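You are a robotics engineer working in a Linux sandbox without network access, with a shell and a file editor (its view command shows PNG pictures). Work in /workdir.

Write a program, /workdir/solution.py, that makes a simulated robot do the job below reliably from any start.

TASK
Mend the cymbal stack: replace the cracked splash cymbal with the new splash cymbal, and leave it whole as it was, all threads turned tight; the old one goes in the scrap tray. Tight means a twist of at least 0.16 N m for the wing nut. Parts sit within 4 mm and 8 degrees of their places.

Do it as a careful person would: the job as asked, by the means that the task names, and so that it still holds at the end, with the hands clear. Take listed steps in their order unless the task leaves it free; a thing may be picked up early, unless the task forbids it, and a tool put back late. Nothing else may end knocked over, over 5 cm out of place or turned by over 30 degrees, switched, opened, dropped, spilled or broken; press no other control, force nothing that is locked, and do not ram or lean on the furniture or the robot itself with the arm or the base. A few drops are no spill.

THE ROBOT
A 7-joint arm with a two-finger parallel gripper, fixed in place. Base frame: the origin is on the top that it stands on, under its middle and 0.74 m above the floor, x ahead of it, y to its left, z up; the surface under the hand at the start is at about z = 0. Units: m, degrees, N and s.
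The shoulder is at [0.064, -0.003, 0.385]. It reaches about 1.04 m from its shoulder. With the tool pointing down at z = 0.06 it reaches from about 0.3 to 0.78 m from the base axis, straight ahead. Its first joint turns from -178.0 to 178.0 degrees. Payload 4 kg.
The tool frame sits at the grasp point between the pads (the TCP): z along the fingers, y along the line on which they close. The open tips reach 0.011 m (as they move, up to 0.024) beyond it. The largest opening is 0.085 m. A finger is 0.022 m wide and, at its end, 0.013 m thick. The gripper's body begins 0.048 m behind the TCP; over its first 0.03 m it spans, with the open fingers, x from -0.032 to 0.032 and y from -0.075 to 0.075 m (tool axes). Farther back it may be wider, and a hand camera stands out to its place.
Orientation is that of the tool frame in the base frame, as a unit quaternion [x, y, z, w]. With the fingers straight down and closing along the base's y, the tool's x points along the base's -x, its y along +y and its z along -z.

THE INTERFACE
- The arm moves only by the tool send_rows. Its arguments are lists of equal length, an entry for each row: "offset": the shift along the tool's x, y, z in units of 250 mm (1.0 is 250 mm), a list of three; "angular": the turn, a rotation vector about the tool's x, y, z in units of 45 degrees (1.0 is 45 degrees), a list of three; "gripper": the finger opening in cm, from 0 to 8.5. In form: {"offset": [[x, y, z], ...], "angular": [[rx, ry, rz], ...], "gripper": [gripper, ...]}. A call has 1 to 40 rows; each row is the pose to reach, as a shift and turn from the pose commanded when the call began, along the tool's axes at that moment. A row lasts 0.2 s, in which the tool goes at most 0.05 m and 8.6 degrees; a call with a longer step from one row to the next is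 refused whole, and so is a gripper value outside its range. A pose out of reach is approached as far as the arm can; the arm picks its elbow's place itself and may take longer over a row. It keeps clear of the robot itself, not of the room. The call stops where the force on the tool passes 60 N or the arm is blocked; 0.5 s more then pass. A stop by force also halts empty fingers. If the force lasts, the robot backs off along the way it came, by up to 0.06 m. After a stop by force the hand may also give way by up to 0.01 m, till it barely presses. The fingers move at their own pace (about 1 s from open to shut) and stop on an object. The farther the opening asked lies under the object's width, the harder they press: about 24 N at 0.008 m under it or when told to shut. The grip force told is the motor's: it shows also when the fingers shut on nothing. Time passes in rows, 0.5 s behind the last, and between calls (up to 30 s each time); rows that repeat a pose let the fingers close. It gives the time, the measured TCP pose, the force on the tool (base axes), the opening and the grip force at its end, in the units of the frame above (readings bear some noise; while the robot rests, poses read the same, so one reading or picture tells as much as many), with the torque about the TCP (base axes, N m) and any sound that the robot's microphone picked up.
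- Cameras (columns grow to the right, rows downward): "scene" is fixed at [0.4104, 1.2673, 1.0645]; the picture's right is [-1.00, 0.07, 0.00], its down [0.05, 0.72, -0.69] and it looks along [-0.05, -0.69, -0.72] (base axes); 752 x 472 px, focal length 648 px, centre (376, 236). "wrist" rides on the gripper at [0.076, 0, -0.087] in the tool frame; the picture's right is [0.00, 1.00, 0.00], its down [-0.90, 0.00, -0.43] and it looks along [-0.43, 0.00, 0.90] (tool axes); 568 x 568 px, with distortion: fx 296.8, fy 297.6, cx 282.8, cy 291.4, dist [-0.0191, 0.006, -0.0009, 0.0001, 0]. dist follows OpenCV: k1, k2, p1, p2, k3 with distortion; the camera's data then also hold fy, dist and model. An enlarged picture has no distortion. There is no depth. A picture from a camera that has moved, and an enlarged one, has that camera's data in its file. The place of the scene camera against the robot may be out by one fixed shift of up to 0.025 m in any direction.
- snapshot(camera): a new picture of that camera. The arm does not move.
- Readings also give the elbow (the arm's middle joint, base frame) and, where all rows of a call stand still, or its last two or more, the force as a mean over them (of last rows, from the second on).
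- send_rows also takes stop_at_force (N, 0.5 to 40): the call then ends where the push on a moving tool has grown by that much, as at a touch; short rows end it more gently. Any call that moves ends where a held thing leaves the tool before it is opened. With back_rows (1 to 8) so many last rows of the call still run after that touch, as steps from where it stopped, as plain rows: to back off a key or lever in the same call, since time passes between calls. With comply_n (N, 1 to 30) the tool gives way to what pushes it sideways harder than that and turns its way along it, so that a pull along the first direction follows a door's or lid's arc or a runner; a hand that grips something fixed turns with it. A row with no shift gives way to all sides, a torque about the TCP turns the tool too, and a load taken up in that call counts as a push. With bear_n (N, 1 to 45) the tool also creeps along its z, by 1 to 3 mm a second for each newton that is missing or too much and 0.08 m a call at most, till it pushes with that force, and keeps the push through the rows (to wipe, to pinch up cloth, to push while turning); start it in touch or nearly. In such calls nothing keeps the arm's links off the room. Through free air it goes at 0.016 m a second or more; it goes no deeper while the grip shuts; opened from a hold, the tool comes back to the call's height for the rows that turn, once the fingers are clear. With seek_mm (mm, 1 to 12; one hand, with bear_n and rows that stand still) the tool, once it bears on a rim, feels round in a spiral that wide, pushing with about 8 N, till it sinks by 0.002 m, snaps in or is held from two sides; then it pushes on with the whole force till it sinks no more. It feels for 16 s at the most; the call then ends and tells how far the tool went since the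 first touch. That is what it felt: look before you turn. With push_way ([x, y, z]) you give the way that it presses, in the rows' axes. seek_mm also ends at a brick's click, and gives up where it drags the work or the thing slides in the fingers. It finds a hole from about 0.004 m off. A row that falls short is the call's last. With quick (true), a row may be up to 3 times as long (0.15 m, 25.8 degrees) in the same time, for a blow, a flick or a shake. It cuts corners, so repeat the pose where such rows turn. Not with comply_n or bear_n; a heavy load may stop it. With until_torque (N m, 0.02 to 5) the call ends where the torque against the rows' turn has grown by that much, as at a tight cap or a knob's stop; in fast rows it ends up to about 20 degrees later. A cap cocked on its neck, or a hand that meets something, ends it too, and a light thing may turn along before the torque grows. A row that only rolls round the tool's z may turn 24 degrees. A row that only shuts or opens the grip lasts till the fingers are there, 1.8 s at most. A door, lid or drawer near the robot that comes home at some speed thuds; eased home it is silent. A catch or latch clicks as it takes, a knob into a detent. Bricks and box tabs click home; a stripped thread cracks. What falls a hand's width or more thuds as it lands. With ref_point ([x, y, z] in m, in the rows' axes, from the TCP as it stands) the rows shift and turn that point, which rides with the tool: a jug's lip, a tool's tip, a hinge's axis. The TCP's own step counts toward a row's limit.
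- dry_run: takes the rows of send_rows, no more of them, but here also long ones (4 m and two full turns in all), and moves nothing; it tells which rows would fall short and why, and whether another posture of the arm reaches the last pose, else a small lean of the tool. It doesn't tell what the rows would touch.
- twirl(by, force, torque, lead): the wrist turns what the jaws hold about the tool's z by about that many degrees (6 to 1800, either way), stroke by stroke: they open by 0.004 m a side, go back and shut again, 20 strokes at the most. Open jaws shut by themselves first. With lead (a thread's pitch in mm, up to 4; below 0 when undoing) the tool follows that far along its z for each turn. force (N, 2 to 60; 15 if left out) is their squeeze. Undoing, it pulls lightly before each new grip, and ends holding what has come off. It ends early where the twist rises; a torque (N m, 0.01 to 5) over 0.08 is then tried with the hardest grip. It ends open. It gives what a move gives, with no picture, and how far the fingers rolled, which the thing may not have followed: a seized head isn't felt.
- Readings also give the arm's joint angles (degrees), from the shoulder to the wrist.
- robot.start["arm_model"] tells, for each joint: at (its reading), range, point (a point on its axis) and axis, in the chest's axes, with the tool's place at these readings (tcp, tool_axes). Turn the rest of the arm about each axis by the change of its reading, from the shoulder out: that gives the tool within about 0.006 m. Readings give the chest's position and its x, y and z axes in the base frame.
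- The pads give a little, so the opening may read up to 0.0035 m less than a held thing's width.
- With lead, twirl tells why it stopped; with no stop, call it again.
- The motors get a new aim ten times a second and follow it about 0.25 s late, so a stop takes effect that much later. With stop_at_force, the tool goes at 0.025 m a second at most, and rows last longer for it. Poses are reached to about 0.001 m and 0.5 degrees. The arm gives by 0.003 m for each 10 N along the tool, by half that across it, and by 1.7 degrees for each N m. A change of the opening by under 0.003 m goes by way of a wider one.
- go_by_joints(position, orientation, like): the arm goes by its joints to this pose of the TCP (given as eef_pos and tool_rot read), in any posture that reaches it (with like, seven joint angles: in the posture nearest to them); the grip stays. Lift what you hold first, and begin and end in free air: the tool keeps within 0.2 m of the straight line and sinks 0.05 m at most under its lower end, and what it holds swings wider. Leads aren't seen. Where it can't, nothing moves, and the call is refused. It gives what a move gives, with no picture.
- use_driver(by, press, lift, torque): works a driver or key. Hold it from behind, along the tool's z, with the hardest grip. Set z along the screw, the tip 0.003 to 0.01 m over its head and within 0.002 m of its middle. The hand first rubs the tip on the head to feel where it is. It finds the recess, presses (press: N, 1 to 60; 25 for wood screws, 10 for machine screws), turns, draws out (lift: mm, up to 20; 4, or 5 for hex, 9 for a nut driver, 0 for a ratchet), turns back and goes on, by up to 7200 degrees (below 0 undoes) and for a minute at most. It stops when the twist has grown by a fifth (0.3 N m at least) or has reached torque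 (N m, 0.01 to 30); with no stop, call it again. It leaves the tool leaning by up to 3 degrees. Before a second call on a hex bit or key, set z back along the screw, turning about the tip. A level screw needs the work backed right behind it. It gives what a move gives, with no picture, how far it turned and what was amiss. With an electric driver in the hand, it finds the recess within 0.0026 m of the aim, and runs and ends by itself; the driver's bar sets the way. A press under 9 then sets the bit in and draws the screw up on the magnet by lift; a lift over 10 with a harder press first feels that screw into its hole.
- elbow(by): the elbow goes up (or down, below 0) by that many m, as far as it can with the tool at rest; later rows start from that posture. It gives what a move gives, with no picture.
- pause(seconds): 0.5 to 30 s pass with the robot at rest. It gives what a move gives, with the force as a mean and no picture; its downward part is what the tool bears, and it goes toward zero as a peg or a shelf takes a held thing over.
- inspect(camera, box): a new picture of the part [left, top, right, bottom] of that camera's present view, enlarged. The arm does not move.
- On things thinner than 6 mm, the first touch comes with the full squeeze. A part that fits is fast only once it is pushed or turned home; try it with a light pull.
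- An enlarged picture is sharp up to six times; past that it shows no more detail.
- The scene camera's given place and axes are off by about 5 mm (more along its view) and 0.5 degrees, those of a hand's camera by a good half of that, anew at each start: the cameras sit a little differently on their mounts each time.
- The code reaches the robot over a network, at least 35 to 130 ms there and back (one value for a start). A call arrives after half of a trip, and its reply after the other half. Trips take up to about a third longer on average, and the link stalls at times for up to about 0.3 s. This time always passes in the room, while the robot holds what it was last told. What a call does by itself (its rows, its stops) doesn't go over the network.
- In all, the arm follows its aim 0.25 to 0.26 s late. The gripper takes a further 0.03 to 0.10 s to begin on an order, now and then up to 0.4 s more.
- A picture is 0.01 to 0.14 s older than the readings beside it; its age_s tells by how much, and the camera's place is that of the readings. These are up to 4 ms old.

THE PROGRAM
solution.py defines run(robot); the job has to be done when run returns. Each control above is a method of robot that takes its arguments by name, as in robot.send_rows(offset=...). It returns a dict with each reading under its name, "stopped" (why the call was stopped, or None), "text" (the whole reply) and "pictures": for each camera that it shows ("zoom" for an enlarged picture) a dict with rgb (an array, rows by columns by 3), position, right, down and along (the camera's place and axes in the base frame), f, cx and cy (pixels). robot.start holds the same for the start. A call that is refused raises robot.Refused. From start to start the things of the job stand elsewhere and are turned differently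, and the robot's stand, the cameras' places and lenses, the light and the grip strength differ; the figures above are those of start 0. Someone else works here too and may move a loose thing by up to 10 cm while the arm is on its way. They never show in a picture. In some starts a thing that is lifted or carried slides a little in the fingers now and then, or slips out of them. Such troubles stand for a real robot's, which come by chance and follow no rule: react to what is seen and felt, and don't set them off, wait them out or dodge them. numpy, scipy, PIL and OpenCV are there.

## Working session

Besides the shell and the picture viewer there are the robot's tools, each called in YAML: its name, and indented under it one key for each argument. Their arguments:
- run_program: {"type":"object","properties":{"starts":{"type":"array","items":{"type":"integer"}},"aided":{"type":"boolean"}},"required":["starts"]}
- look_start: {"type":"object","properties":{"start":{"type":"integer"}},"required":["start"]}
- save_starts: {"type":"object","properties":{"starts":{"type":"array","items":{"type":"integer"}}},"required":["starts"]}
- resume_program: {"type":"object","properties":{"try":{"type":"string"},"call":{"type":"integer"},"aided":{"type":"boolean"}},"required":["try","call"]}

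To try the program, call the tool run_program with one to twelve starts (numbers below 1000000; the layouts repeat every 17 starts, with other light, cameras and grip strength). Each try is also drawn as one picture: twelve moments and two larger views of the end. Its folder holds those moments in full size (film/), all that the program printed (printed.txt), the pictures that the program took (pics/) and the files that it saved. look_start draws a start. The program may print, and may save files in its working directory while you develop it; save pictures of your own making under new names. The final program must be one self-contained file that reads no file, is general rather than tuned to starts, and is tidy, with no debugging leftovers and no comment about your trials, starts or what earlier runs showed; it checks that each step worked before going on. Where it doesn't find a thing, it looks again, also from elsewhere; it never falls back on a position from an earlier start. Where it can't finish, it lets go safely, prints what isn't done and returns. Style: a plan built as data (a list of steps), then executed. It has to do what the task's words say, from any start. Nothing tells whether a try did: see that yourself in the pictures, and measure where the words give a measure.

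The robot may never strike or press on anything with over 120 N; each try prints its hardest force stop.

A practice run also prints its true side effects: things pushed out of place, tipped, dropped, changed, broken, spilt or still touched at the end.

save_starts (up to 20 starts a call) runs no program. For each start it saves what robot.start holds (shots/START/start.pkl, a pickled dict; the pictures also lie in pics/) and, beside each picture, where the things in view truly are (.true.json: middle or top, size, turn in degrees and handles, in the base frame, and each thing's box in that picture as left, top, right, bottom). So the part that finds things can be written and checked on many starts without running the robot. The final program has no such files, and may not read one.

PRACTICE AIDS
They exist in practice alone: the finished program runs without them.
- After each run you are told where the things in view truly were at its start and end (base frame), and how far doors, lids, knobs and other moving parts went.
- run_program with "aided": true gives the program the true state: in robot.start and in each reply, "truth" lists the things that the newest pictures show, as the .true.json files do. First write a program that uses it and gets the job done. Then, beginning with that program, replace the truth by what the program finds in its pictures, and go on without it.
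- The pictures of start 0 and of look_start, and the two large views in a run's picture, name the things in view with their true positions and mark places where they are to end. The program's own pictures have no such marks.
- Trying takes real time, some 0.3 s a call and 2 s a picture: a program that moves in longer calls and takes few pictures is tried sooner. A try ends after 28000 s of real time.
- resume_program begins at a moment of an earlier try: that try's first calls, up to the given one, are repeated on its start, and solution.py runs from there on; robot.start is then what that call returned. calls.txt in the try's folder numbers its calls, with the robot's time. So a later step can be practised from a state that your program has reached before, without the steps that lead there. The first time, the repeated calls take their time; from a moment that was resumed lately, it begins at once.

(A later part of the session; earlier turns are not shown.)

View /workdir/v/scene_0.png

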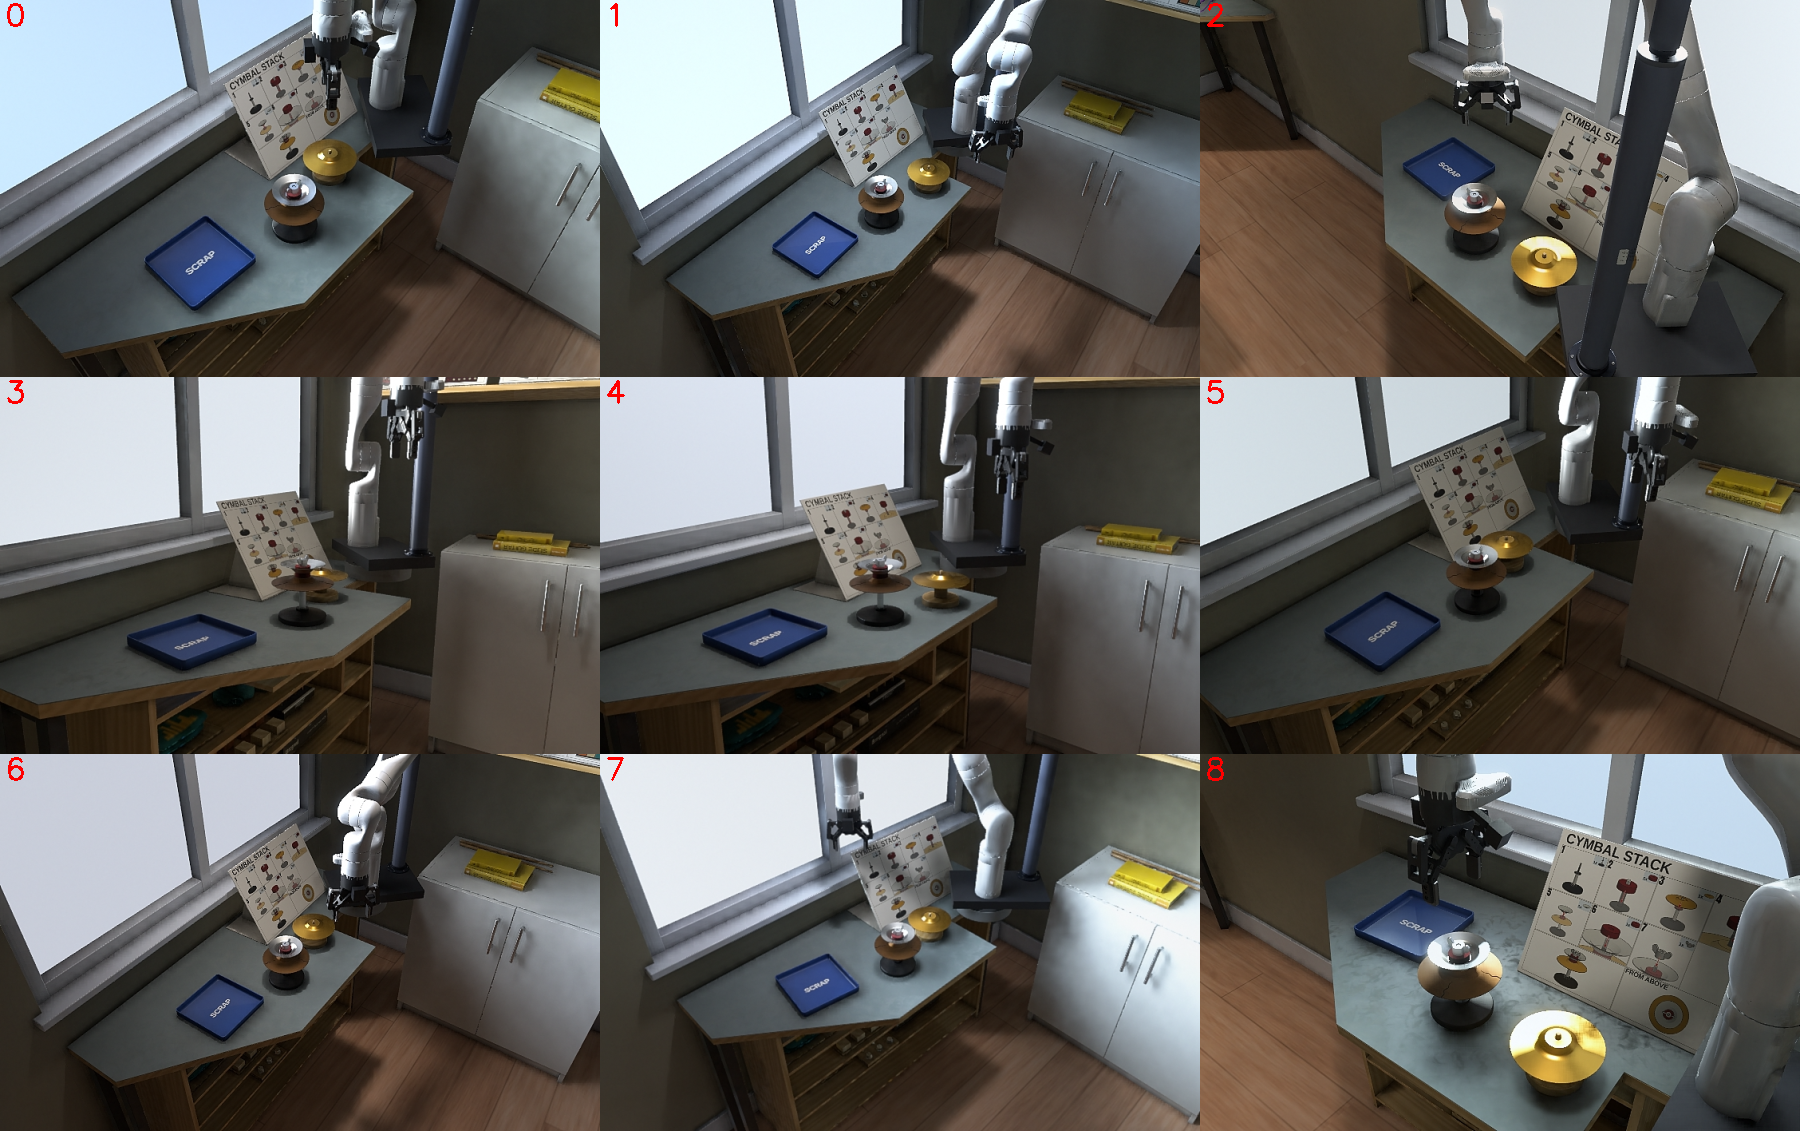

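View /workdir/v/scene_9.png

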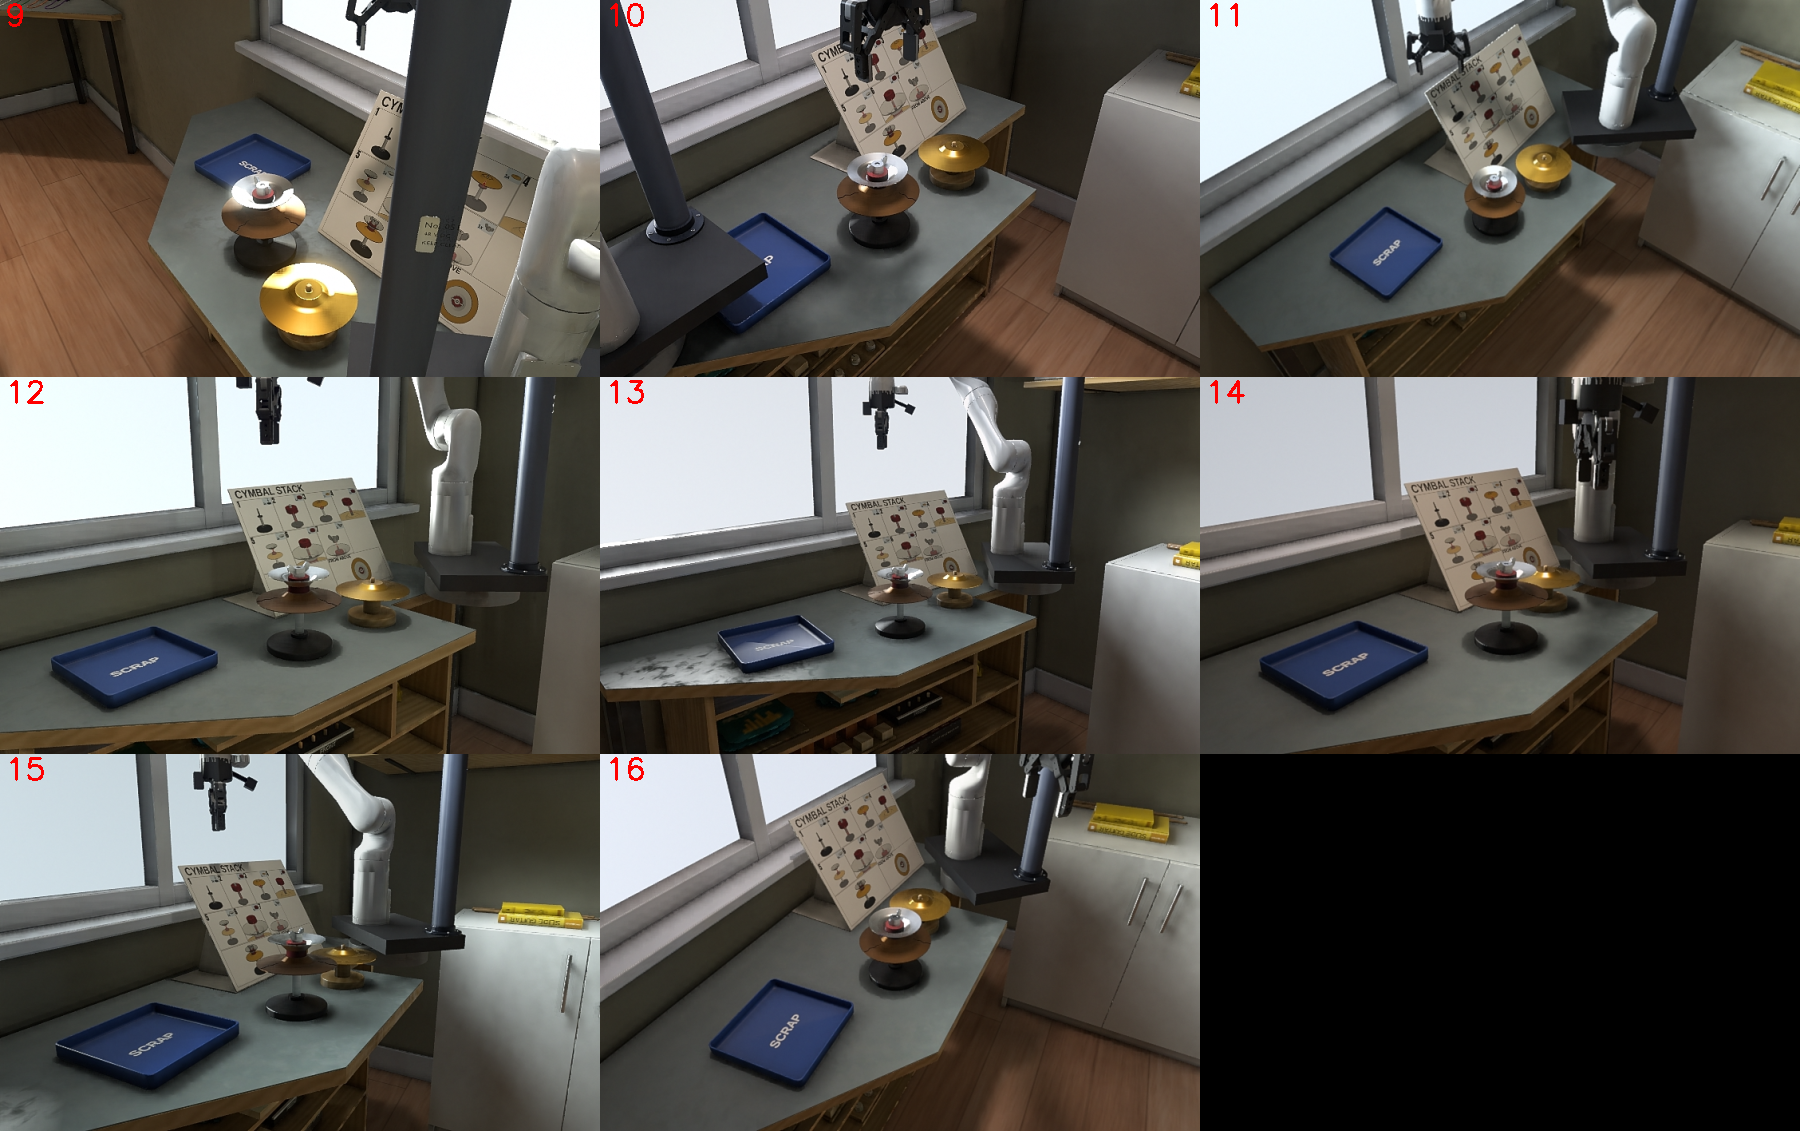

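View /workdir/v/wrist_0.png

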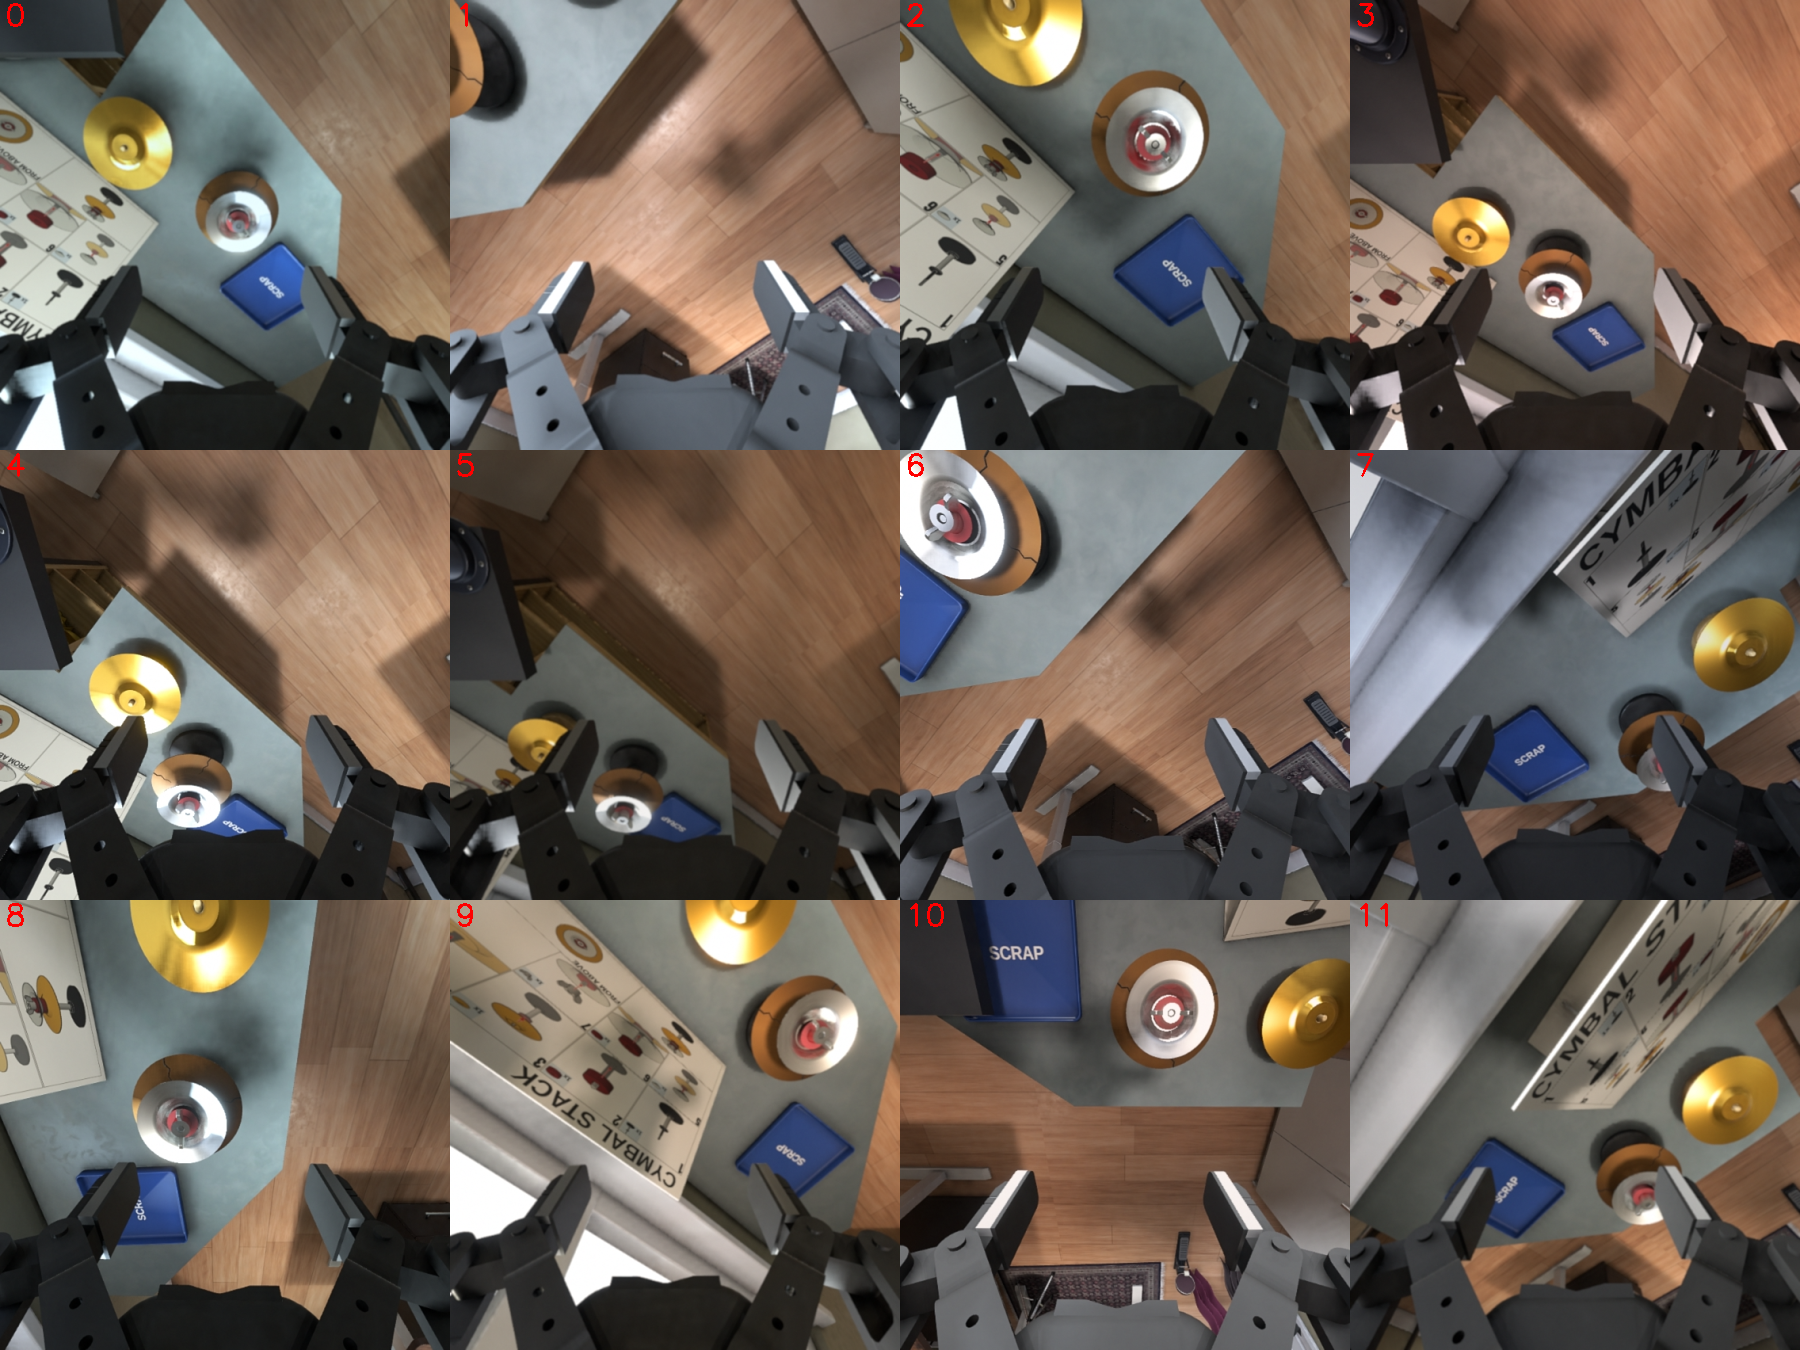

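```bash
cd /workdir && mkdir -p dev && cat > dev/base.py <<'EOF'
import numpy as np, cv2, math, pickle
from scipy.spatial.transform import Rotation as Rot

def down(yaw, lean=0.0):
    # tool x points along heading yaw (deg); z down
    a=math.radians(yaw)
    x=np.array([math.cos(a),math.sin(a),0]); z=np.array([0,0,-1.0]); y=np.cross(z,x)
    R=np.column_stack([x,y,z])
    return R@Rot.from_rotvec([0,math.radians(lean),0]).as_matrix()

class Arm:
    def __init__(s,robot):
        s.r=robot; s.last=robot.start
        s.p=np.array(robot.start['eef_pos']); s.R=Rot.from_quat(robot.start['tool_rot']).as_matrix(); s.g=8.5
    def note(s,o,tag=''):
        s.last=o
        print(tag,'|',o['text'].replace('\n','; '))
        return o
    def sync(s):
        s.p=np.array(s.last['eef_pos']); s.R=Rot.from_quat(s.last['tool_rot']).as_matrix()
    def move(s,p,R=None,g=None,step=0.04,ang=8.0,hold=0,tag='',**kw):
        R=s.R if R is None else R
        if g is not None: s.g=g
        p=np.array(p,float)
        d=s.R.T@(p-s.p); w=Rot.from_matrix(s.R.T@R).as_rotvec(degrees=True)
        n=max(1,int(math.ceil(max(np.linalg.norm(d)/step,np.linalg.norm(w)/ang))))
        if n+hold>40:
            s.move(s.p+(p-s.p)/2,s.R@Rot.from_rotvec(w/2,degrees=True).as_matrix(),g,step,ang,0,tag,**kw)
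            return s.move(p,R,g,step,ang,hold,tag,**kw)
        f=[(i+1)/n for i in range(n)]+[1.0]*hold
        o=s.r.send_rows(offset=[(d*k/0.25).tolist() for k in f],angular=[(w*k/45).tolist() for k in f],gripper=[s.g]*len(f),**kw)
        s.note(o,tag)
        if o['stopped']: s.sync()
        else: s.p,s.R=p,R
        return o
    def grip(s,g,tag='grip'):
        return s.move(s.p,s.R,g,hold=2,tag=tag)
EOF
cat dev/base.py > solution.py; cat >> solution.py <<'EOF'

def run(robot):
    a=Arm(robot)
    print(robot.start.keys())
    o=robot.inspect(camera='scene',box=[390,160,700,470]); print(o['text'],o['pictures'].keys(),{k:v for k,v in o['pictures']['zoom'].items() if k!='rgb'},o['pictures']['zoom']['rgb'].shape)
    robot.inspect(camera='scene',box=[255,205,395,345])
    robot.inspect(camera='scene',box=[370,300,530,460])
    o=a.move([0.55,0.02,0.25],down(180)); print(o.keys(), o['pictures'].keys())
    o=robot.snapshot(camera='wrist')
    o=robot.inspect(camera='wrist',box=[150,80,420,350]);print({k:v for k,v in o['pictures']['zoom'].items() if k!='rgb'},o['pictures']['zoom']['rgb'].shape)
    a.move([0.50,0.2,0.25],down(270))
    a.move([0.53,0.18,0.13],down(270,35))
    o=robot.snapshot(camera='wrist')
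    a.move([0.53,0.2,0.25],down(270))
    a.move([0.53,0.2,0.25],down(180))
    a.move([0.53,0.2,0.25],down(90))
    a.move([0.53,0.16,0.10],down(90,-45))
    o=robot.snapshot(camera='wrist')
    o=robot.inspect(camera='wrist',box=[150,80,420,350])
    a.move([0.31,0.18,0.08],down(90,-45))
    o=robot.snapshot(camera='wrist')
    o=robot.inspect(camera='wrist',box=[150,80,420,350])
EOF
```

```text
(no output)
```

run_program:
  starts: [8]
  aided: true

```text
start 8: the program ran to its end; ended at 18 s after 18 calls; force stops 0; side effects: none; picture: runs/002_start8/film.png
truly, at the start (base frame, m): cymbal stand middle [0.53, 0.02, 0.075], turned 180.0 degrees; new splash cymbal middle [0.309, 0.043, 0.074], turned -178.0 degrees; cup chime middle [0.53, 0.02, 0.131], turned -180.0 degrees; cymbal felt middle [0.53, 0.02, 0.129], turned 180.0 degrees; wing nut middle [0.53, 0.02, 0.147], turned 180.0 degrees; cracked splash cymbal middle [0.53, 0.02, 0.101], turned -180.0 degrees; scrap tray top [0.785, -0.118, 0.004], turned -176.0 degrees; cymbal holder middle [0.309, 0.043, 0.046], turned -178.0 degrees; cymbal leaflet middle [0.298, -0.225, 0.133], turned 180.0 degrees
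truly, at the end (base frame, m): cymbal stand middle [0.53, 0.02, 0.075], turned 180.0 degrees; new splash cymbal middle [0.309, 0.043, 0.074], turned -178.0 degrees; cup chime middle [0.53, 0.02, 0.131], turned -180.0 degrees; cymbal felt middle [0.53, 0.02, 0.129], turned 180.0 degrees; wing nut middle [0.53, 0.02, 0.147], turned 180.0 degrees; cracked splash cymbal middle [0.53, 0.02, 0.101], turned -180.0 degrees; cymbal holder middle [0.309, 0.043, 0.046], turned -178.0 degrees; cymbal leaflet middle [0.298, -0.225, 0.133], turned 180.0 degrees
e tool's z of: [360.0, 0.0]; chest position: [-0.0, 0.0, 0.3848]; chest axes: [[1.0, 0.0, 0.0], [0.0, 1.0, 0.0], [0.0, 0.0, 1.0]]
 | time: 7.3; eef_pos: [0.5003, 0.1556, 0.2793]; tool_rot: [-0.622, 0.779, 0.049, 0.066]; ft_force: [-0.3, -0.6, -0.1]; torque: [0.01, -0.01, -0.01]; finger_gap: 0.085; gripper_force: 0.0; joint angles: [-17.4, 89.6, -126.9, 97.9, 85.0, 117.1, 175.2]; elbow: [0.4577, -0.1421, 0.3905]; out of reach, approached as far as the arm can: row 3 (row 3: joint 6, 7 at its end (1 is at the shoulder); short by 0.025 m and 7.0 degrees); joints allow a turn about the tool's z of: [360.0, 0.0]; chest position: [-0.0, 0.0, 0.3848]; chest axes: [[1.0, -0.0001, 0.0], [0.0001, 1.0, 0.0], [0.0, 0.0, 1.0]]
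 | time: 10.3; eef_pos: [0.501, 0.1558, 0.2783]; tool_rot: [0.111, 0.991, 0.078, 0.011]; ft_force: [-0.4, 0.1, 0.1]; torque: [-0.01, 0.01, -0.01]; finger_gap: 0.085; gripper_force: 0.1; joint angles: [-26.7, 71.0, -102.4, 97.2, 69.1, 90.2, 92.9]; elbow: [0.4072, -0.1891, 0.5272]; joints allow a turn about the tool's z of: [360.0, -90.0]; chest position: [-0.0, 0.0, 0.3848]; chest axes: [[1.0, 0.0, 0.0], [0.0, 1.0, 0.0], [0.0, 0.0, 1.0]]
 | time: 13.4; eef_pos: [0.5007, 0.156, 0.2787]; tool_rot: [0.779, 0.622, 0.064, -0.048]; ft_force: [-0.5, 0.2, 0.0]; torque: [0.0, -0.03, 0.0]; finger_gap: 0.085; gripper_force: 0.1; joint angles: [-28.6, 60.1, -89.7, 97.2, 59.0, 77.1, 9.9]; elbow: [0.3731, -0.1824, 0.5994]; joints allow a turn about the tool's z of: [290.0, -180.0]; chest position: [-0.0, 0.0, 0.3848]; chest axes: [[1.0, 0.0, 0.0], [0.0, 1.0, 0.0], [0.0, 0.0, 1.0]]
 | time: 15.2; eef_pos: [0.497, 0.1414, 0.1244]; tool_rot: [0.745, 0.592, -0.238, 0.195]; ft_force: [0.4, 0.0, -0.2]; torque: [-0.04, -0.01, 0.03]; finger_gap: 0.085; gripper_force: 0.1; joint angles: [7.1, 74.0, -58.4, 77.5, 67.2, 100.1, 2.4]; elbow: [0.4618, 0.0435, 0.5075]; joints allow a turn about the tool's z of: [270.0, -170.0]; chest position: [-0.0, 0.0, 0.3848]; chest axes: [[1.0, 0.0001, 0.0], [-0.0001, 1.0, 0.0], [0.0, 0.0, 1.0]]
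 | time: 17.3; eef_pos: [0.2887, 0.2123, 0.1079]; tool_rot: [0.743, 0.595, -0.238, 0.194]; ft_force: [0.6, -0.2, -0.9]; torque: [-0.02, -0.02, 0.01]; finger_gap: 0.085; gripper_force: 0.2; joint angles: [20.9, 73.8, -62.2, 100.1, 57.1, 90.9, -31.1]; elbow: [0.4397, 0.1376, 0.5048]; joints allow a turn about the tool's z of: [270.0, -220.0]; chest position: [-0.0, 0.0, 0.3848]; chest axes: [[1.0, 0.0001, 0.0], [-0.0001, 1.0, 0.0], [0.0, 0.0, 1.0]]
```

```bash
cd /workdir/runs/002_start8 && ls . pics film; cat calls.txt; cat printed.txt | cut -c1-900
```

```text
.:
calls.txt
film
film.png
pics
printed.txt
solution.py

film:
00_0s.png
01_0s.png
02_5s.png
03_5s.png
04_5s.png
05_10s.png
06_10s.png
07_15s.png
08_15s.png
09_15s.png
10_18s.png
11_18s.png

pics:
000_scene.json
000_scene.png
000_wrist.json
000_wrist.png
001_zoom.json
001_zoom.png
002_zoom.json
002_zoom.png
003_zoom.json
003_zoom.png
005_wrist.json
005_wrist.png
006_zoom.json
006_zoom.png
010_wrist.json
010_wrist.png
016_wrist.json
016_wrist.png
017_zoom.json
017_zoom.png
020_wrist.json
020_wrist.png
021_zoom.json
021_zoom.png
1 0.1 s inspect
2 0.2 s inspect
3 0.4 s inspect
4 1.8 s send_rows
5 1.9 s snapshot
6 2.0 s inspect
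7 5.2 s send_rows
8 6.0 s send_rows
9 6.0 s snapshot
10 7.3 s send_rows
11 10.3 s send_rows
12 13.4 s send_rows
13 15.2 s send_rows
14 15.2 s snapshot
15 15.3 s inspect
16 17.3 s send_rows
17 17.4 s snapshot
18 17.6 s inspect
dict_keys(['stopped', 'text', 'time', 'eef_pos', 'tool_rot', 'ft_force', 'torque', 'finger_gap', 'gripper_force', 'joint angles', 'elbow', 'chest position', 'chest axes', 'truth', 'pictures', 'arm_model'])
1.52 times; it has an f, cx and cy of its own dict_keys(['zoom']) {'position': array([0.0388, 0.5475, 0.7124]), 'right': array([-0.8032, -0.5957,  0.    ]), 'down': array([-0.3572,  0.4816, -0.8003]), 'along': array([ 0.4767, -0.6428, -0.5996]), 'f': 987.2, 'cx': 179.5, 'cy': 115.7, 'age_s': 0.047} (472, 752, 3)
 | time: 1.8; eef_pos: [0.5504, 0.0192, 0.2511]; tool_rot: [0.0, 1.0, 0.0, -0.001]; ft_force: [0.0, -1.2, -0.1]; torque: [-0.02, 0.0, -0.02]; finger_gap: 0.085; gripper_force: 0.0; joint angles: [-31.0, 48.3, -60.7, 89.4, 44.1, 69.1, 141.9]; elbow: [0.32, -0.1678, 0.6685]; joints allow a turn about the tool's z of: [360.0, -50.0]; chest position: [-0.0, 0.0, 0.3848]; chest axes: [[1.0, 0.0, 0.0], [0.0, 1.0, 0.0], [0.0, 0.0, 1.0]]
dict_keys(['stopped', 'text', 'time', 'eef_pos', 'tool_rot', 'ft_force', 'torque', 'finger_gap', 'gripper_force', 'joint angles', 'elbow', "joints allow a turn about the tool's z of", 'chest position', 'chest axes', 'truth', 'pictures']) dict_keys([])
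{'position': array([0.474 , 0.018 , 0.3378]), 'right': array([0.0013, 1.    , 0.001 ]), 'down': array([ 0.9023, -0.0015,  0.431 ]), 'along': array([ 4.310e-01,  3.000e-04, -9.023e-01]), 'f': 618.5, 'cx': 279.3, 'cy': 444.2, 'age_s': 0.023} (568, 568, 3)
 | time: 5.2; eef_pos: [0.5028, 0.1775, 0.2504]; tool_rot: [-0.631, 0.776, -0.001, 0.0]; ft_force: [0.8, 0.5, 0.4]; torque: [0.01, 0.0, -0.01]; finger_gap: 0.085; gripper_force: 0.0; joint angles: [-11.4, 87.2, -117.3, 92.5, 85.6, 117.1, 175.4]; elbow: [0.4668, -0.0977, 0.4102]; out of reach, approached as far as the arm can: row 11 (row 11: joint 6, 7 at its end (1 is at the shoulder); short by 0.007 m and 4.0 degrees); joints allow a turn about the tool's z of: [360.0, 0.0]; chest position: [-0.0, 0.0, 0.3848]; chest axes: [[1.0, 0.0, 0.0], [0.0, 1.0, 0.0], [0.0, 0.0, 1.0]]
 | time: 6.0; eef_pos: [0.5037, 0.1738, 0.2343]; tool_rot: [-0.63, 0.775, -0.028, -0.03]; ft_force: [-0.1, 0.2, -0.4]; torque: [-0.01, 0.01, -0.01]; finger_gap: 0.085; gripper_force: 0.2; joint angles: [-9.6, 87.2, -113.6, 91.0, 86.5, 118.3, 175.5]; elbow: [0.4705, -0.0843, 0.4109]; out of reach, approached as far as the arm can: row 1 (row 1: joint 6, 7 at its end (1 is at the shoulder); short by 0.009 m and 2.0 degrees); joints allow a turn about the tool's z of: [360.0, 0.0]; chest position: [-0.0, 0.0, 0.3848]; chest axes: [[1.0, 0.0, 0.0], [0.0, 1.0, 0.0], [0.0, 0.0, 1.0]]
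 | time: 7.3; eef_pos: [0.5003, 0.1556, 0.2793]; tool_rot: [-0.622, 0.779, 0.049, 0.066]; ft_force: [-0.3, -0.6, -0.1]; torque: [0.01, -0.01, -0.01]; finger_gap: 0.085; gripper_force: 0.0; joint angles: [-17.4, 89.6, -126.9, 97.9, 85.0, 117.1, 175.2]; elbow: [0.4577, -0.1421, 0.3905]; out of reach, approached as far as the arm can: row 3 (row 3: joint 6, 7 at its end (1 is at the shoulder); short by 0.025 m and 7.0 degrees); joints allow a turn about the tool's z of: [360.0, 0.0]; chest position: [-0.0, 0.0, 0.3848]; chest axes: [[1.0, -0.0001, 0.0], [0.0001, 1.0, 0.0], [0.0, 0.0, 1.0]]
 | time: 10.3; eef_pos: [0.501, 0.1558, 0.2783]; tool_rot: [0.111, 0.991, 0.078, 0.011]; ft_force: [-0.4, 0.1, 0.1]; torque: [-0.01, 0.01, -0.01]; finger_gap: 0.085; gripper_force: 0.1; joint angles: [-26.7, 71.0, -102.4, 97.2, 69.1, 90.2, 92.9]; elbow: [0.4072, -0.1891, 0.5272]; joints allow a turn about the tool's z of: [360.0, -90.0]; chest position: [-0.0, 0.0, 0.3848]; chest axes: [[1.0, 0.0, 0.0], [0.0, 1.0, 0.0], [0.0, 0.0, 1.0]]
 | time: 13.4; eef_pos: [0.5007, 0.156, 0.2787]; tool_rot: [0.779, 0.622, 0.064, -0.048]; ft_force: [-0.5, 0.2, 0.0]; torque: [0.0, -0.03, 0.0]; finger_gap: 0.085; gripper_force: 0.1; joint angles: [-28.6, 60.1, -89.7, 97.2, 59.0, 77.1, 9.9]; elbow: [0.3731, -0.1824, 0.5994]; joints allow a turn about the tool's z of: [290.0, -180.0]; chest position: [-0.0, 0.0, 0.3848]; chest axes: [[1.0, 0.0, 0.0], [0.0, 1.0, 0.0], [0.0, 0.0, 1.0]]
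 | time: 15.2; eef_pos: [0.497, 0.1414, 0.1244]; tool_rot: [0.745, 0.592, -0.238, 0.195]; ft_force: [0.4, 0.0, -0.2]; torque: [-0.04, -0.01, 0.03]; finger_gap: 0.085; gripper_force: 0.1; joint angles: [7.1, 74.0, -58.4, 77.5, 67.2, 100.1, 2.4]; elbow: [0.4618, 0.0435, 0.5075]; joints allow a turn about the tool's z of: [270.0, -170.0]; chest position: [-0.0, 0.0, 0.3848]; chest axes: [[1.0, 0.0001, 0.0], [-0.0001, 1.0, 0.0], [0.0, 0.0, 1.0]]
 | time: 17.3; eef_pos: [0.2887, 0.2123, 0.1079]; tool_rot: [0.743, 0.595, -0.238, 0.194]; ft_force: [0.6, -0.2, -0.9]; torque: [-0.02, -0.02, 0.01]; finger_gap: 0.085; gripper_force: 0.2; joint angles: [20.9, 73.8, -62.2, 100.1, 57.1, 90.9, -31.1]; elbow: [0.4397, 0.1376, 0.5048]; joints allow a turn about the tool's z of: [270.0, -220.0]; chest position: [-0.0, 0.0, 0.3848]; chest axes: [[1.0, 0.0001, 0.0], [-0.0001, 1.0, 0.0], [0.0, 0.0, 1.0]]
```

View /workdir/runs/002_start8/pics/001_zoom.png

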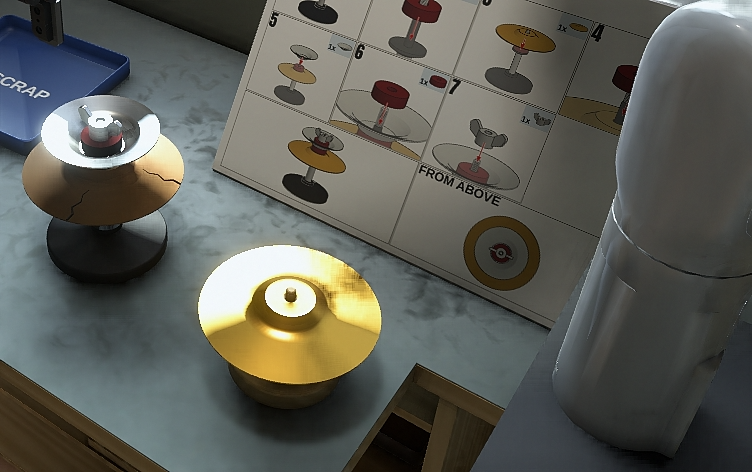

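```bash
cd /workdir && cat > dev/mont.py <<'EOF'
import sys,cv2,numpy as np
out=sys.argv[1]; n=int(sys.argv[2]); h=int(sys.argv[3]); ims=[]
for f in sys.argv[4:]:
    m=cv2.imread(f); m=cv2.resize(m,(int(m.shape[1]*h/m.shape[0]),h),interpolation=cv2.INTER_AREA if h<m.shape[0] else cv2.INTER_CUBIC)
    cv2.putText(m,'/'.join(f.split('/')[-3:]).replace('/pics','').replace('.png','').replace('start','s'),(3,14),0,0.45,(0,0,255),1); ims.append(m)
w=max(m.shape[1] for m in ims)
ims=[np.pad(m,((0,0),(0,w-m.shape[1]),(0,0))) for m in ims]
while len(ims)%n: ims.append(np.zeros_like(ims[0]))
cv2.imwrite(out,np.vstack([np.hstack(ims[i:i+n]) for i in range(0,len(ims),n)]))
EOF
P=runs/002_start8/pics; python3 dev/mont.py v/m.png 3 520 $P/002_zoom.png $P/003_zoom.png $P/006_zoom.png $P/016_wrist.png $P/017_zoom.png $P/020_wrist.png
```

```text
(no output)
```

View /workdir/v/m.png

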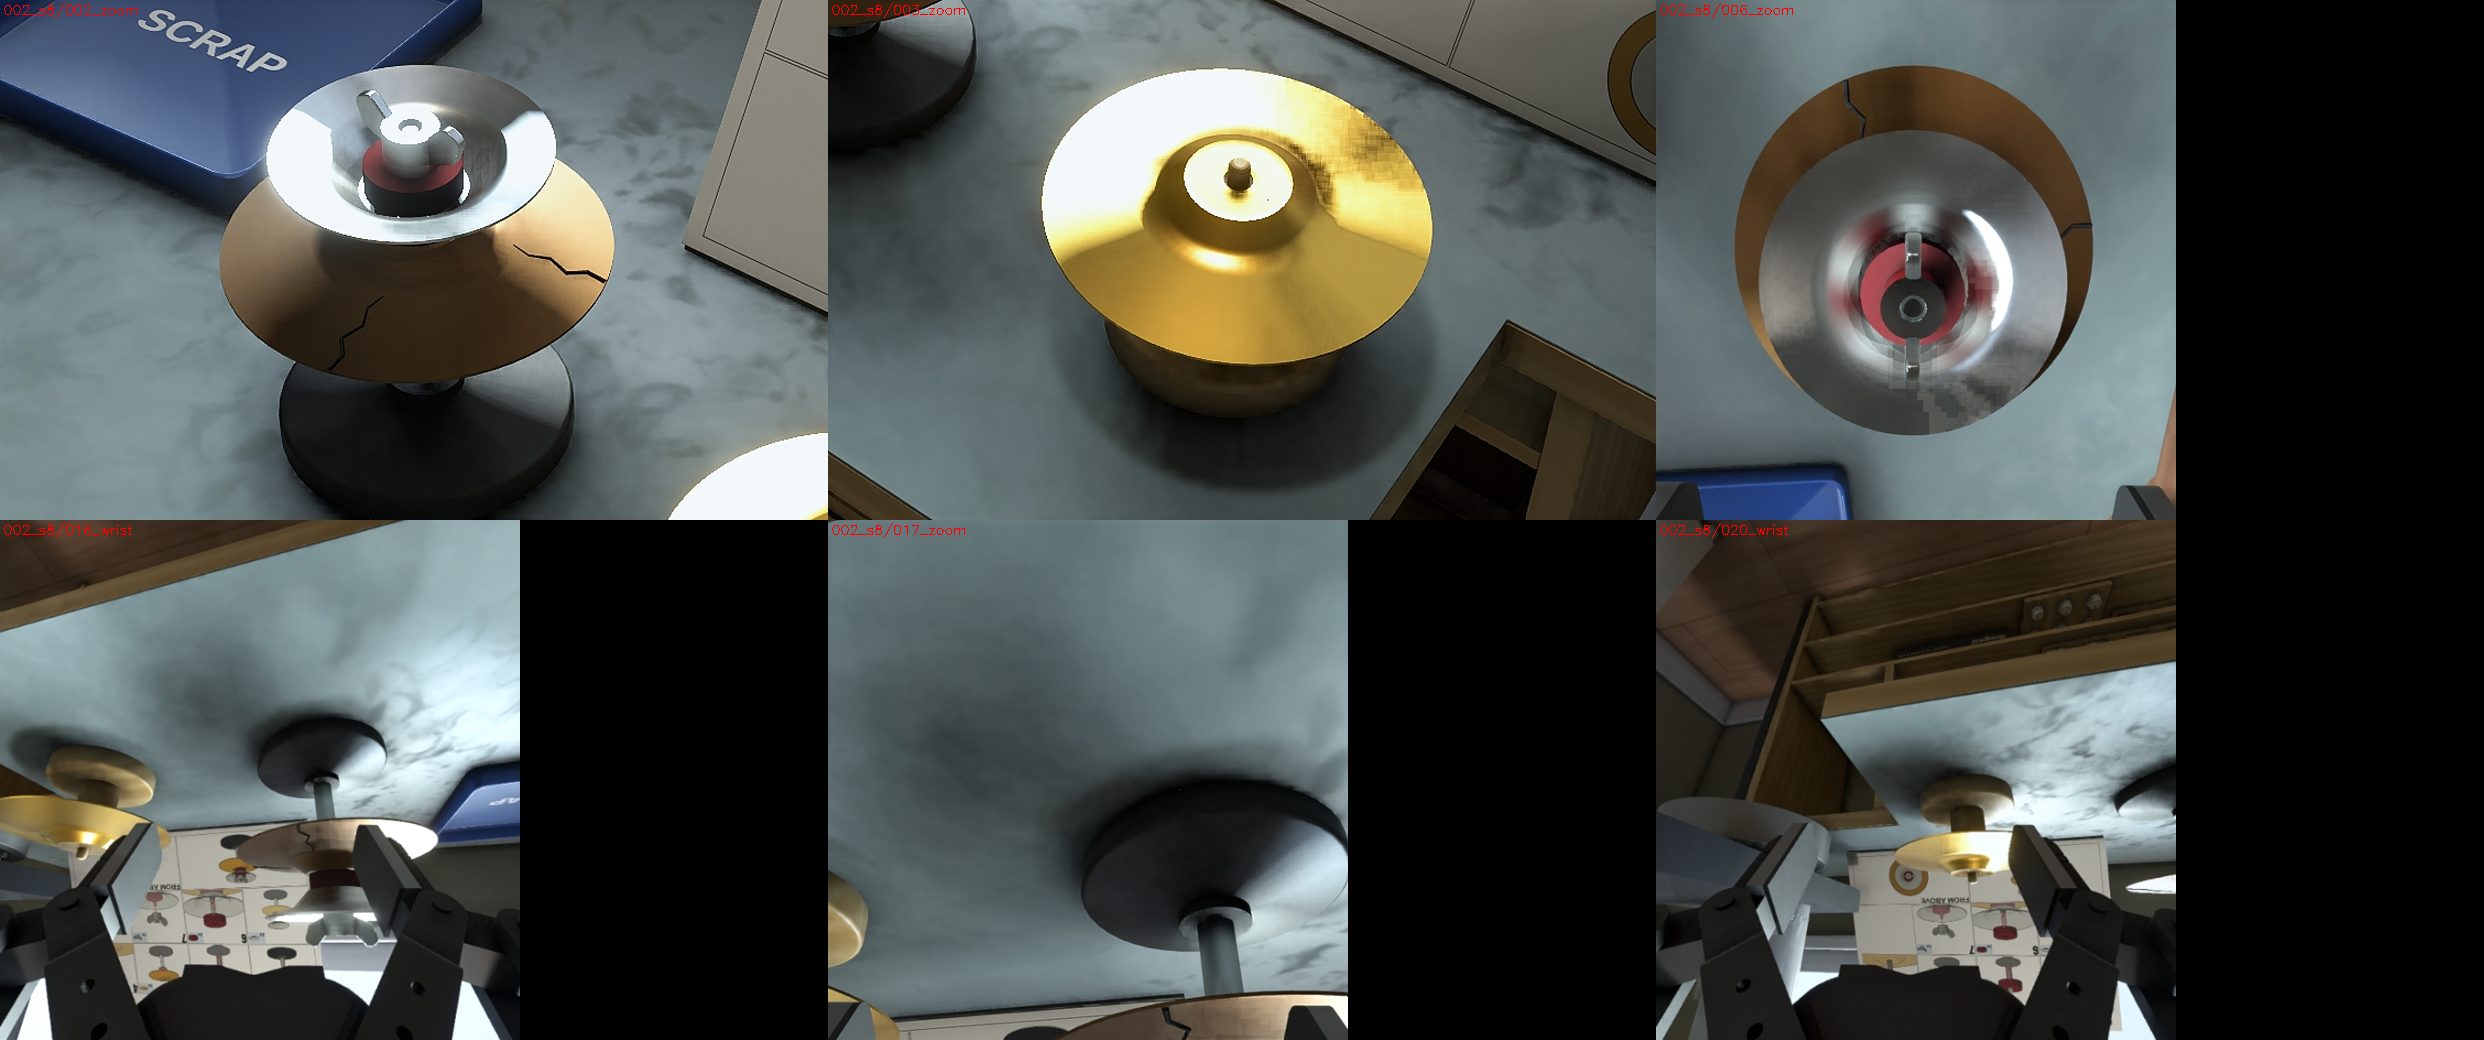

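```bash
cd /workdir && cat > dev/base.py <<'EOF'
import numpy as np, cv2, math, pickle
from scipy.spatial.transform import Rotation as Rot
from scipy.optimize import least_squares
np.set_printoptions(precision=4,suppress=True,linewidth=200)
def down(yaw, lean=0.0):
    a=math.radians(yaw)
    x=np.array([math.cos(a),math.sin(a),0]); z=np.array([0,0,-1.0]); y=np.cross(z,x)
    R=np.column_stack([x,y,z])
    return R@Rot.from_rotvec([0,math.radians(lean),0]).as_matrix()
def side(head,pitch=0.0,up=1):
    # tool z along heading, pitched down; y closes in the vertical plane
    a=math.radians(head); p=math.radians(pitch)
    z=np.array([math.cos(a)*math.cos(p),math.sin(a)*math.cos(p),-math.sin(p)])
    y=up*np.array([math.cos(a)*math.sin(p),math.sin(a)*math.sin(p),math.cos(p)])
    return np.column_stack([np.cross(y,z),y,z])
class Kin:
    def __init__(s,start):
        m=start['arm_model']; s.at=np.array(m['at']); s.rng=np.array(m['range']); c=np.array(start['chest position'])
        s.pt=np.array(m['point'])+c; s.ax=np.array(m['axis']); s.ax/=np.linalg.norm(s.ax,axis=1)[:,None]
        s.tcp=np.array(m['tcp'])+c; s.R0=np.array(m['tool_axes']).T
    def fk(s,q):
        R=np.eye(3); t=np.zeros(3); pts=[]
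        Rs=Rot.from_rotvec(s.ax*np.radians(np.asarray(q)-s.at)[:,None]).as_matrix()
        for i in range(7):
            pts.append(R@s.pt[i]+t)
            t=t+R@(s.pt[i]-Rs[i]@s.pt[i]); R=R@Rs[i]
        return R@s.tcp+t,R@s.R0,np.array(pts)
    def ik(s,p,R,n=12):
        rs=np.random.RandomState(0); out=[]
        def f(q):
            a,B,pts=s.fk(q)
            return np.r_[(a-p)*1000,Rot.from_matrix(R.T@B).as_rotvec()*300,(0.8-pts[3,2])*2,((q-s.rng.mean(1))/(s.rng[:,1]-s.rng[:,0])*2)**3]
        for k in range(n):
            r=least_squares(f,rs.uniform(s.rng[:,0]*.6+1,s.rng[:,1]*.6),bounds=(s.rng[:,0]+1,s.rng[:,1]-1),max_nfev=60)
            out.append((r.cost,r.x))
        out.sort(key=lambda a:a[0]); return out
class Arm:
    def __init__(s,robot):
        s.r=robot; s.last=robot.start
        s.k=Kin(robot.start) if 'arm_model' in robot.start else None
        s.p=np.array(robot.start['eef_pos']); s.R=Rot.from_quat(robot.start['tool_rot']).as_matrix(); s.g=robot.start['finger_gap']*100
        s.g=min(s.g,8.5)
    def note(s,o,tag=''):
        s.last=o
        std=('time','eef_pos','tool_rot','ft_force','torque','finger_gap','gripper_force','joint angles','elbow','chest','joints allow','truth')
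        ex=[l for l in o['text'].split('\n') if not l.startswith(std)]
        print(tag,o['time'],o['eef_pos'],'F',o['ft_force'],'T',o['torque'],'g',o['finger_gap'],o['gripper_force'],o['stopped'] or '',*ex)
        return o
    def sync(s):
        s.p=np.array(s.last['eef_pos']); s.R=Rot.from_quat(s.last['tool_rot']).as_matrix()
    def move(s,p,R=None,g=None,step=0.04,ang=8.0,hold=0,tag='',**kw):
        R=s.R if R is None else R
        if g is not None: s.g=g
        p=np.array(p,float)
        d=s.R.T@(p-s.p); w=Rot.from_matrix(s.R.T@R).as_rotvec(degrees=True)
        n=max(1,int(math.ceil(max(np.linalg.norm(d)/step,np.linalg.norm(w)/ang))))
        if n+hold>40:
            s.move(s.p+(p-s.p)/2,s.R@Rot.from_rotvec(w/2,degrees=True).as_matrix(),g,step,ang,0,tag,**kw)
            return s.move(p,R,g,step,ang,hold,tag,**kw)
        f=[(i+1)/n for i in range(n)]+[1.0]*hold
        o=s.r.send_rows(offset=[(d*k/0.25).tolist() for k in f],angular=[(w*k/45).tolist() for k in f],gripper=[s.g]*len(f),**kw)
        s.note(o,tag)
        if o['stopped'] or 'out of reach' in o['text']: s.sync()
        else: s.p,s.R=p,R
        return o
    def grip(s,g,tag='grip'):
        return s.move(s.p,s.R,g,hold=2,tag=tag)
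    def goj(s,p,R,like=None,tag='goj'):
        if like is None: like=s.k.ik(np.array(p),R)[0][1]
        o=s.r.go_by_joints(position=list(map(float,p)),orientation=Rot.from_matrix(R).as_quat().tolist(),like=list(map(float,like)))
        s.note(o,tag); print('   like',np.round(like),'got',o['joint angles']); s.p,s.R=np.array(p,float),R
        return o
    def truth(s,cam='scene',show=None):
        o=s.r.snapshot(camera=cam); T={}
        for t in o['truth']:
            T.setdefault(t['name'],t)
            if show and any(k in t['name'] for k in show): print('  >',t['name'],t.get('centre',t.get('top')),t.get('yaw'),t.get('tilt'))
        return T
def proj(c,P):
    d=np.asarray(P)-c['position']; z=d@c['along']
    return np.stack([c['cx']+c['f']*(d@c['right'])/z,c['cy']+c['f']*(d@c['down'])/z],-1)
def zoom(a,cam,P,rad):
    if cam=='wrist':
        p=np.array(a.last['eef_pos']); R=Rot.from_quat(a.last['tool_rot']).as_matrix()
        c=dict(position=p+R@[0.076,0,-0.087],right=R@[0,1,0],down=R@[-0.9029,0,-0.4299],along=R@[-0.4299,0,0.9029],f=297,cx=283,cy=290); W,H=568,568
    else: c=a.scene; W,H=752,472
    u,v=proj(c,P); r=rad*c['f']/((np.asarray(P)-c['position'])@c['along'])
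    box=[int(max(0,u-r)),int(max(0,v-r)),int(min(W,u+r)),int(min(H,v+r))]
    return a.r.inspect(camera=cam,box=box)
EOF
cat dev/base.py > solution.py; cat >> solution.py <<'EOF'

def run(robot):
    a=Arm(robot)
    print([t for t in robot.start['truth']][:1], type(robot.start['truth']))
    a.grip(3)
    a.goj([0.50,0.22,0.22],side(-90,0,1))
    for z in (0.098,0.118,0.138):
        a.move([0.52,0.17,z])
        zoom(a,'wrist',[0.53,0.02,0.11],0.085)
    robot.snapshot(camera='scene')
    a.move([0.52,0.17,0.13])
    zoom(a,'wrist',[0.53,0.02,0.13],0.04)
    a.move([0.40,0.2,0.12])
    a.move([0.30,0.2,0.085])
    zoom(a,'wrist',[0.309,0.043,0.06],0.085)
    robot.snapshot(camera='wrist')
    robot.snapshot(camera='scene')
EOF
```

```text
(no output)
```

run_program:
  starts: [8]
  aided: true

```text
start 8: the program crashed; ended at 3 s after 2 calls; force stops 0; side effects: none; picture: runs/003_start8/film.png
truly, at the start (base frame, m): cymbal stand middle [0.53, 0.02, 0.075], turned 180.0 degrees; new splash cymbal middle [0.309, 0.043, 0.074], turned -178.0 degrees; cup chime middle [0.53, 0.02, 0.131], turned -180.0 degrees; cymbal felt middle [0.53, 0.02, 0.129], turned 180.0 degrees; wing nut middle [0.53, 0.02, 0.147], turned 180.0 degrees; cracked splash cymbal middle [0.53, 0.02, 0.101], turned -180.0 degrees; scrap tray top [0.785, -0.118, 0.004], turned -176.0 degrees; cymbal holder middle [0.309, 0.043, 0.046], turned -178.0 degrees; cymbal leaflet middle [0.298, -0.225, 0.133], turned 180.0 degrees
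truly, at the end (base frame, m): cymbal stand middle [0.53, 0.02, 0.075], turned 180.0 degrees; new splash cymbal middle [0.309, 0.043, 0.074], turned -178.0 degrees; cup chime middle [0.53, 0.02, 0.131], turned -180.0 degrees; cymbal felt middle [0.53, 0.02, 0.129], turned 180.0 degrees; wing nut middle [0.53, 0.02, 0.147], turned 180.0 degrees; cracked splash cymbal middle [0.53, 0.02, 0.101], turned -180.0 degrees; scrap tray top [0.785, -0.118, 0.004], turned -176.0 degrees; cymbal holder middle [0.309, 0.043, 0.046], turned -178.0 degrees; cymbal leaflet middle [0.298, -0.225, 0.133], turned 180.0 degrees
[{'name': 'cymbal stand', 'centre': [0.53, 0.02, 0.075], 'size': [0.12, 0.12, 0.15], 'yaw': 180.0, 'tilt': 0, 'foot_top_z': [0.0, 0.15]}] <class 'list'>
grip 1.9 [0.4866, 0.0704, 0.313] F [0.3, 0.1, -0.2] T [-0.02, 0.0, -0.02] g 0.0305 0.1  mean force: [0.0, -0.29, -0.03]
Traceback (most recent call last):
  File "solution.py", line 95, in run
    a.goj([0.50,0.22,0.22],side(-90,0,1))
    ~~~~~^^^^^^^^^^^^^^^^^^^^^^^^^^^^^^^^
  File "solution.py", line 70, in goj
    o=s.r.go_by_joints(position=list(map(float,p)),orientation=Rot.from_matrix(R).as_quat().tolist(),like=list(map(float,like)))
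Refused: it found no way there; nothing moved
```

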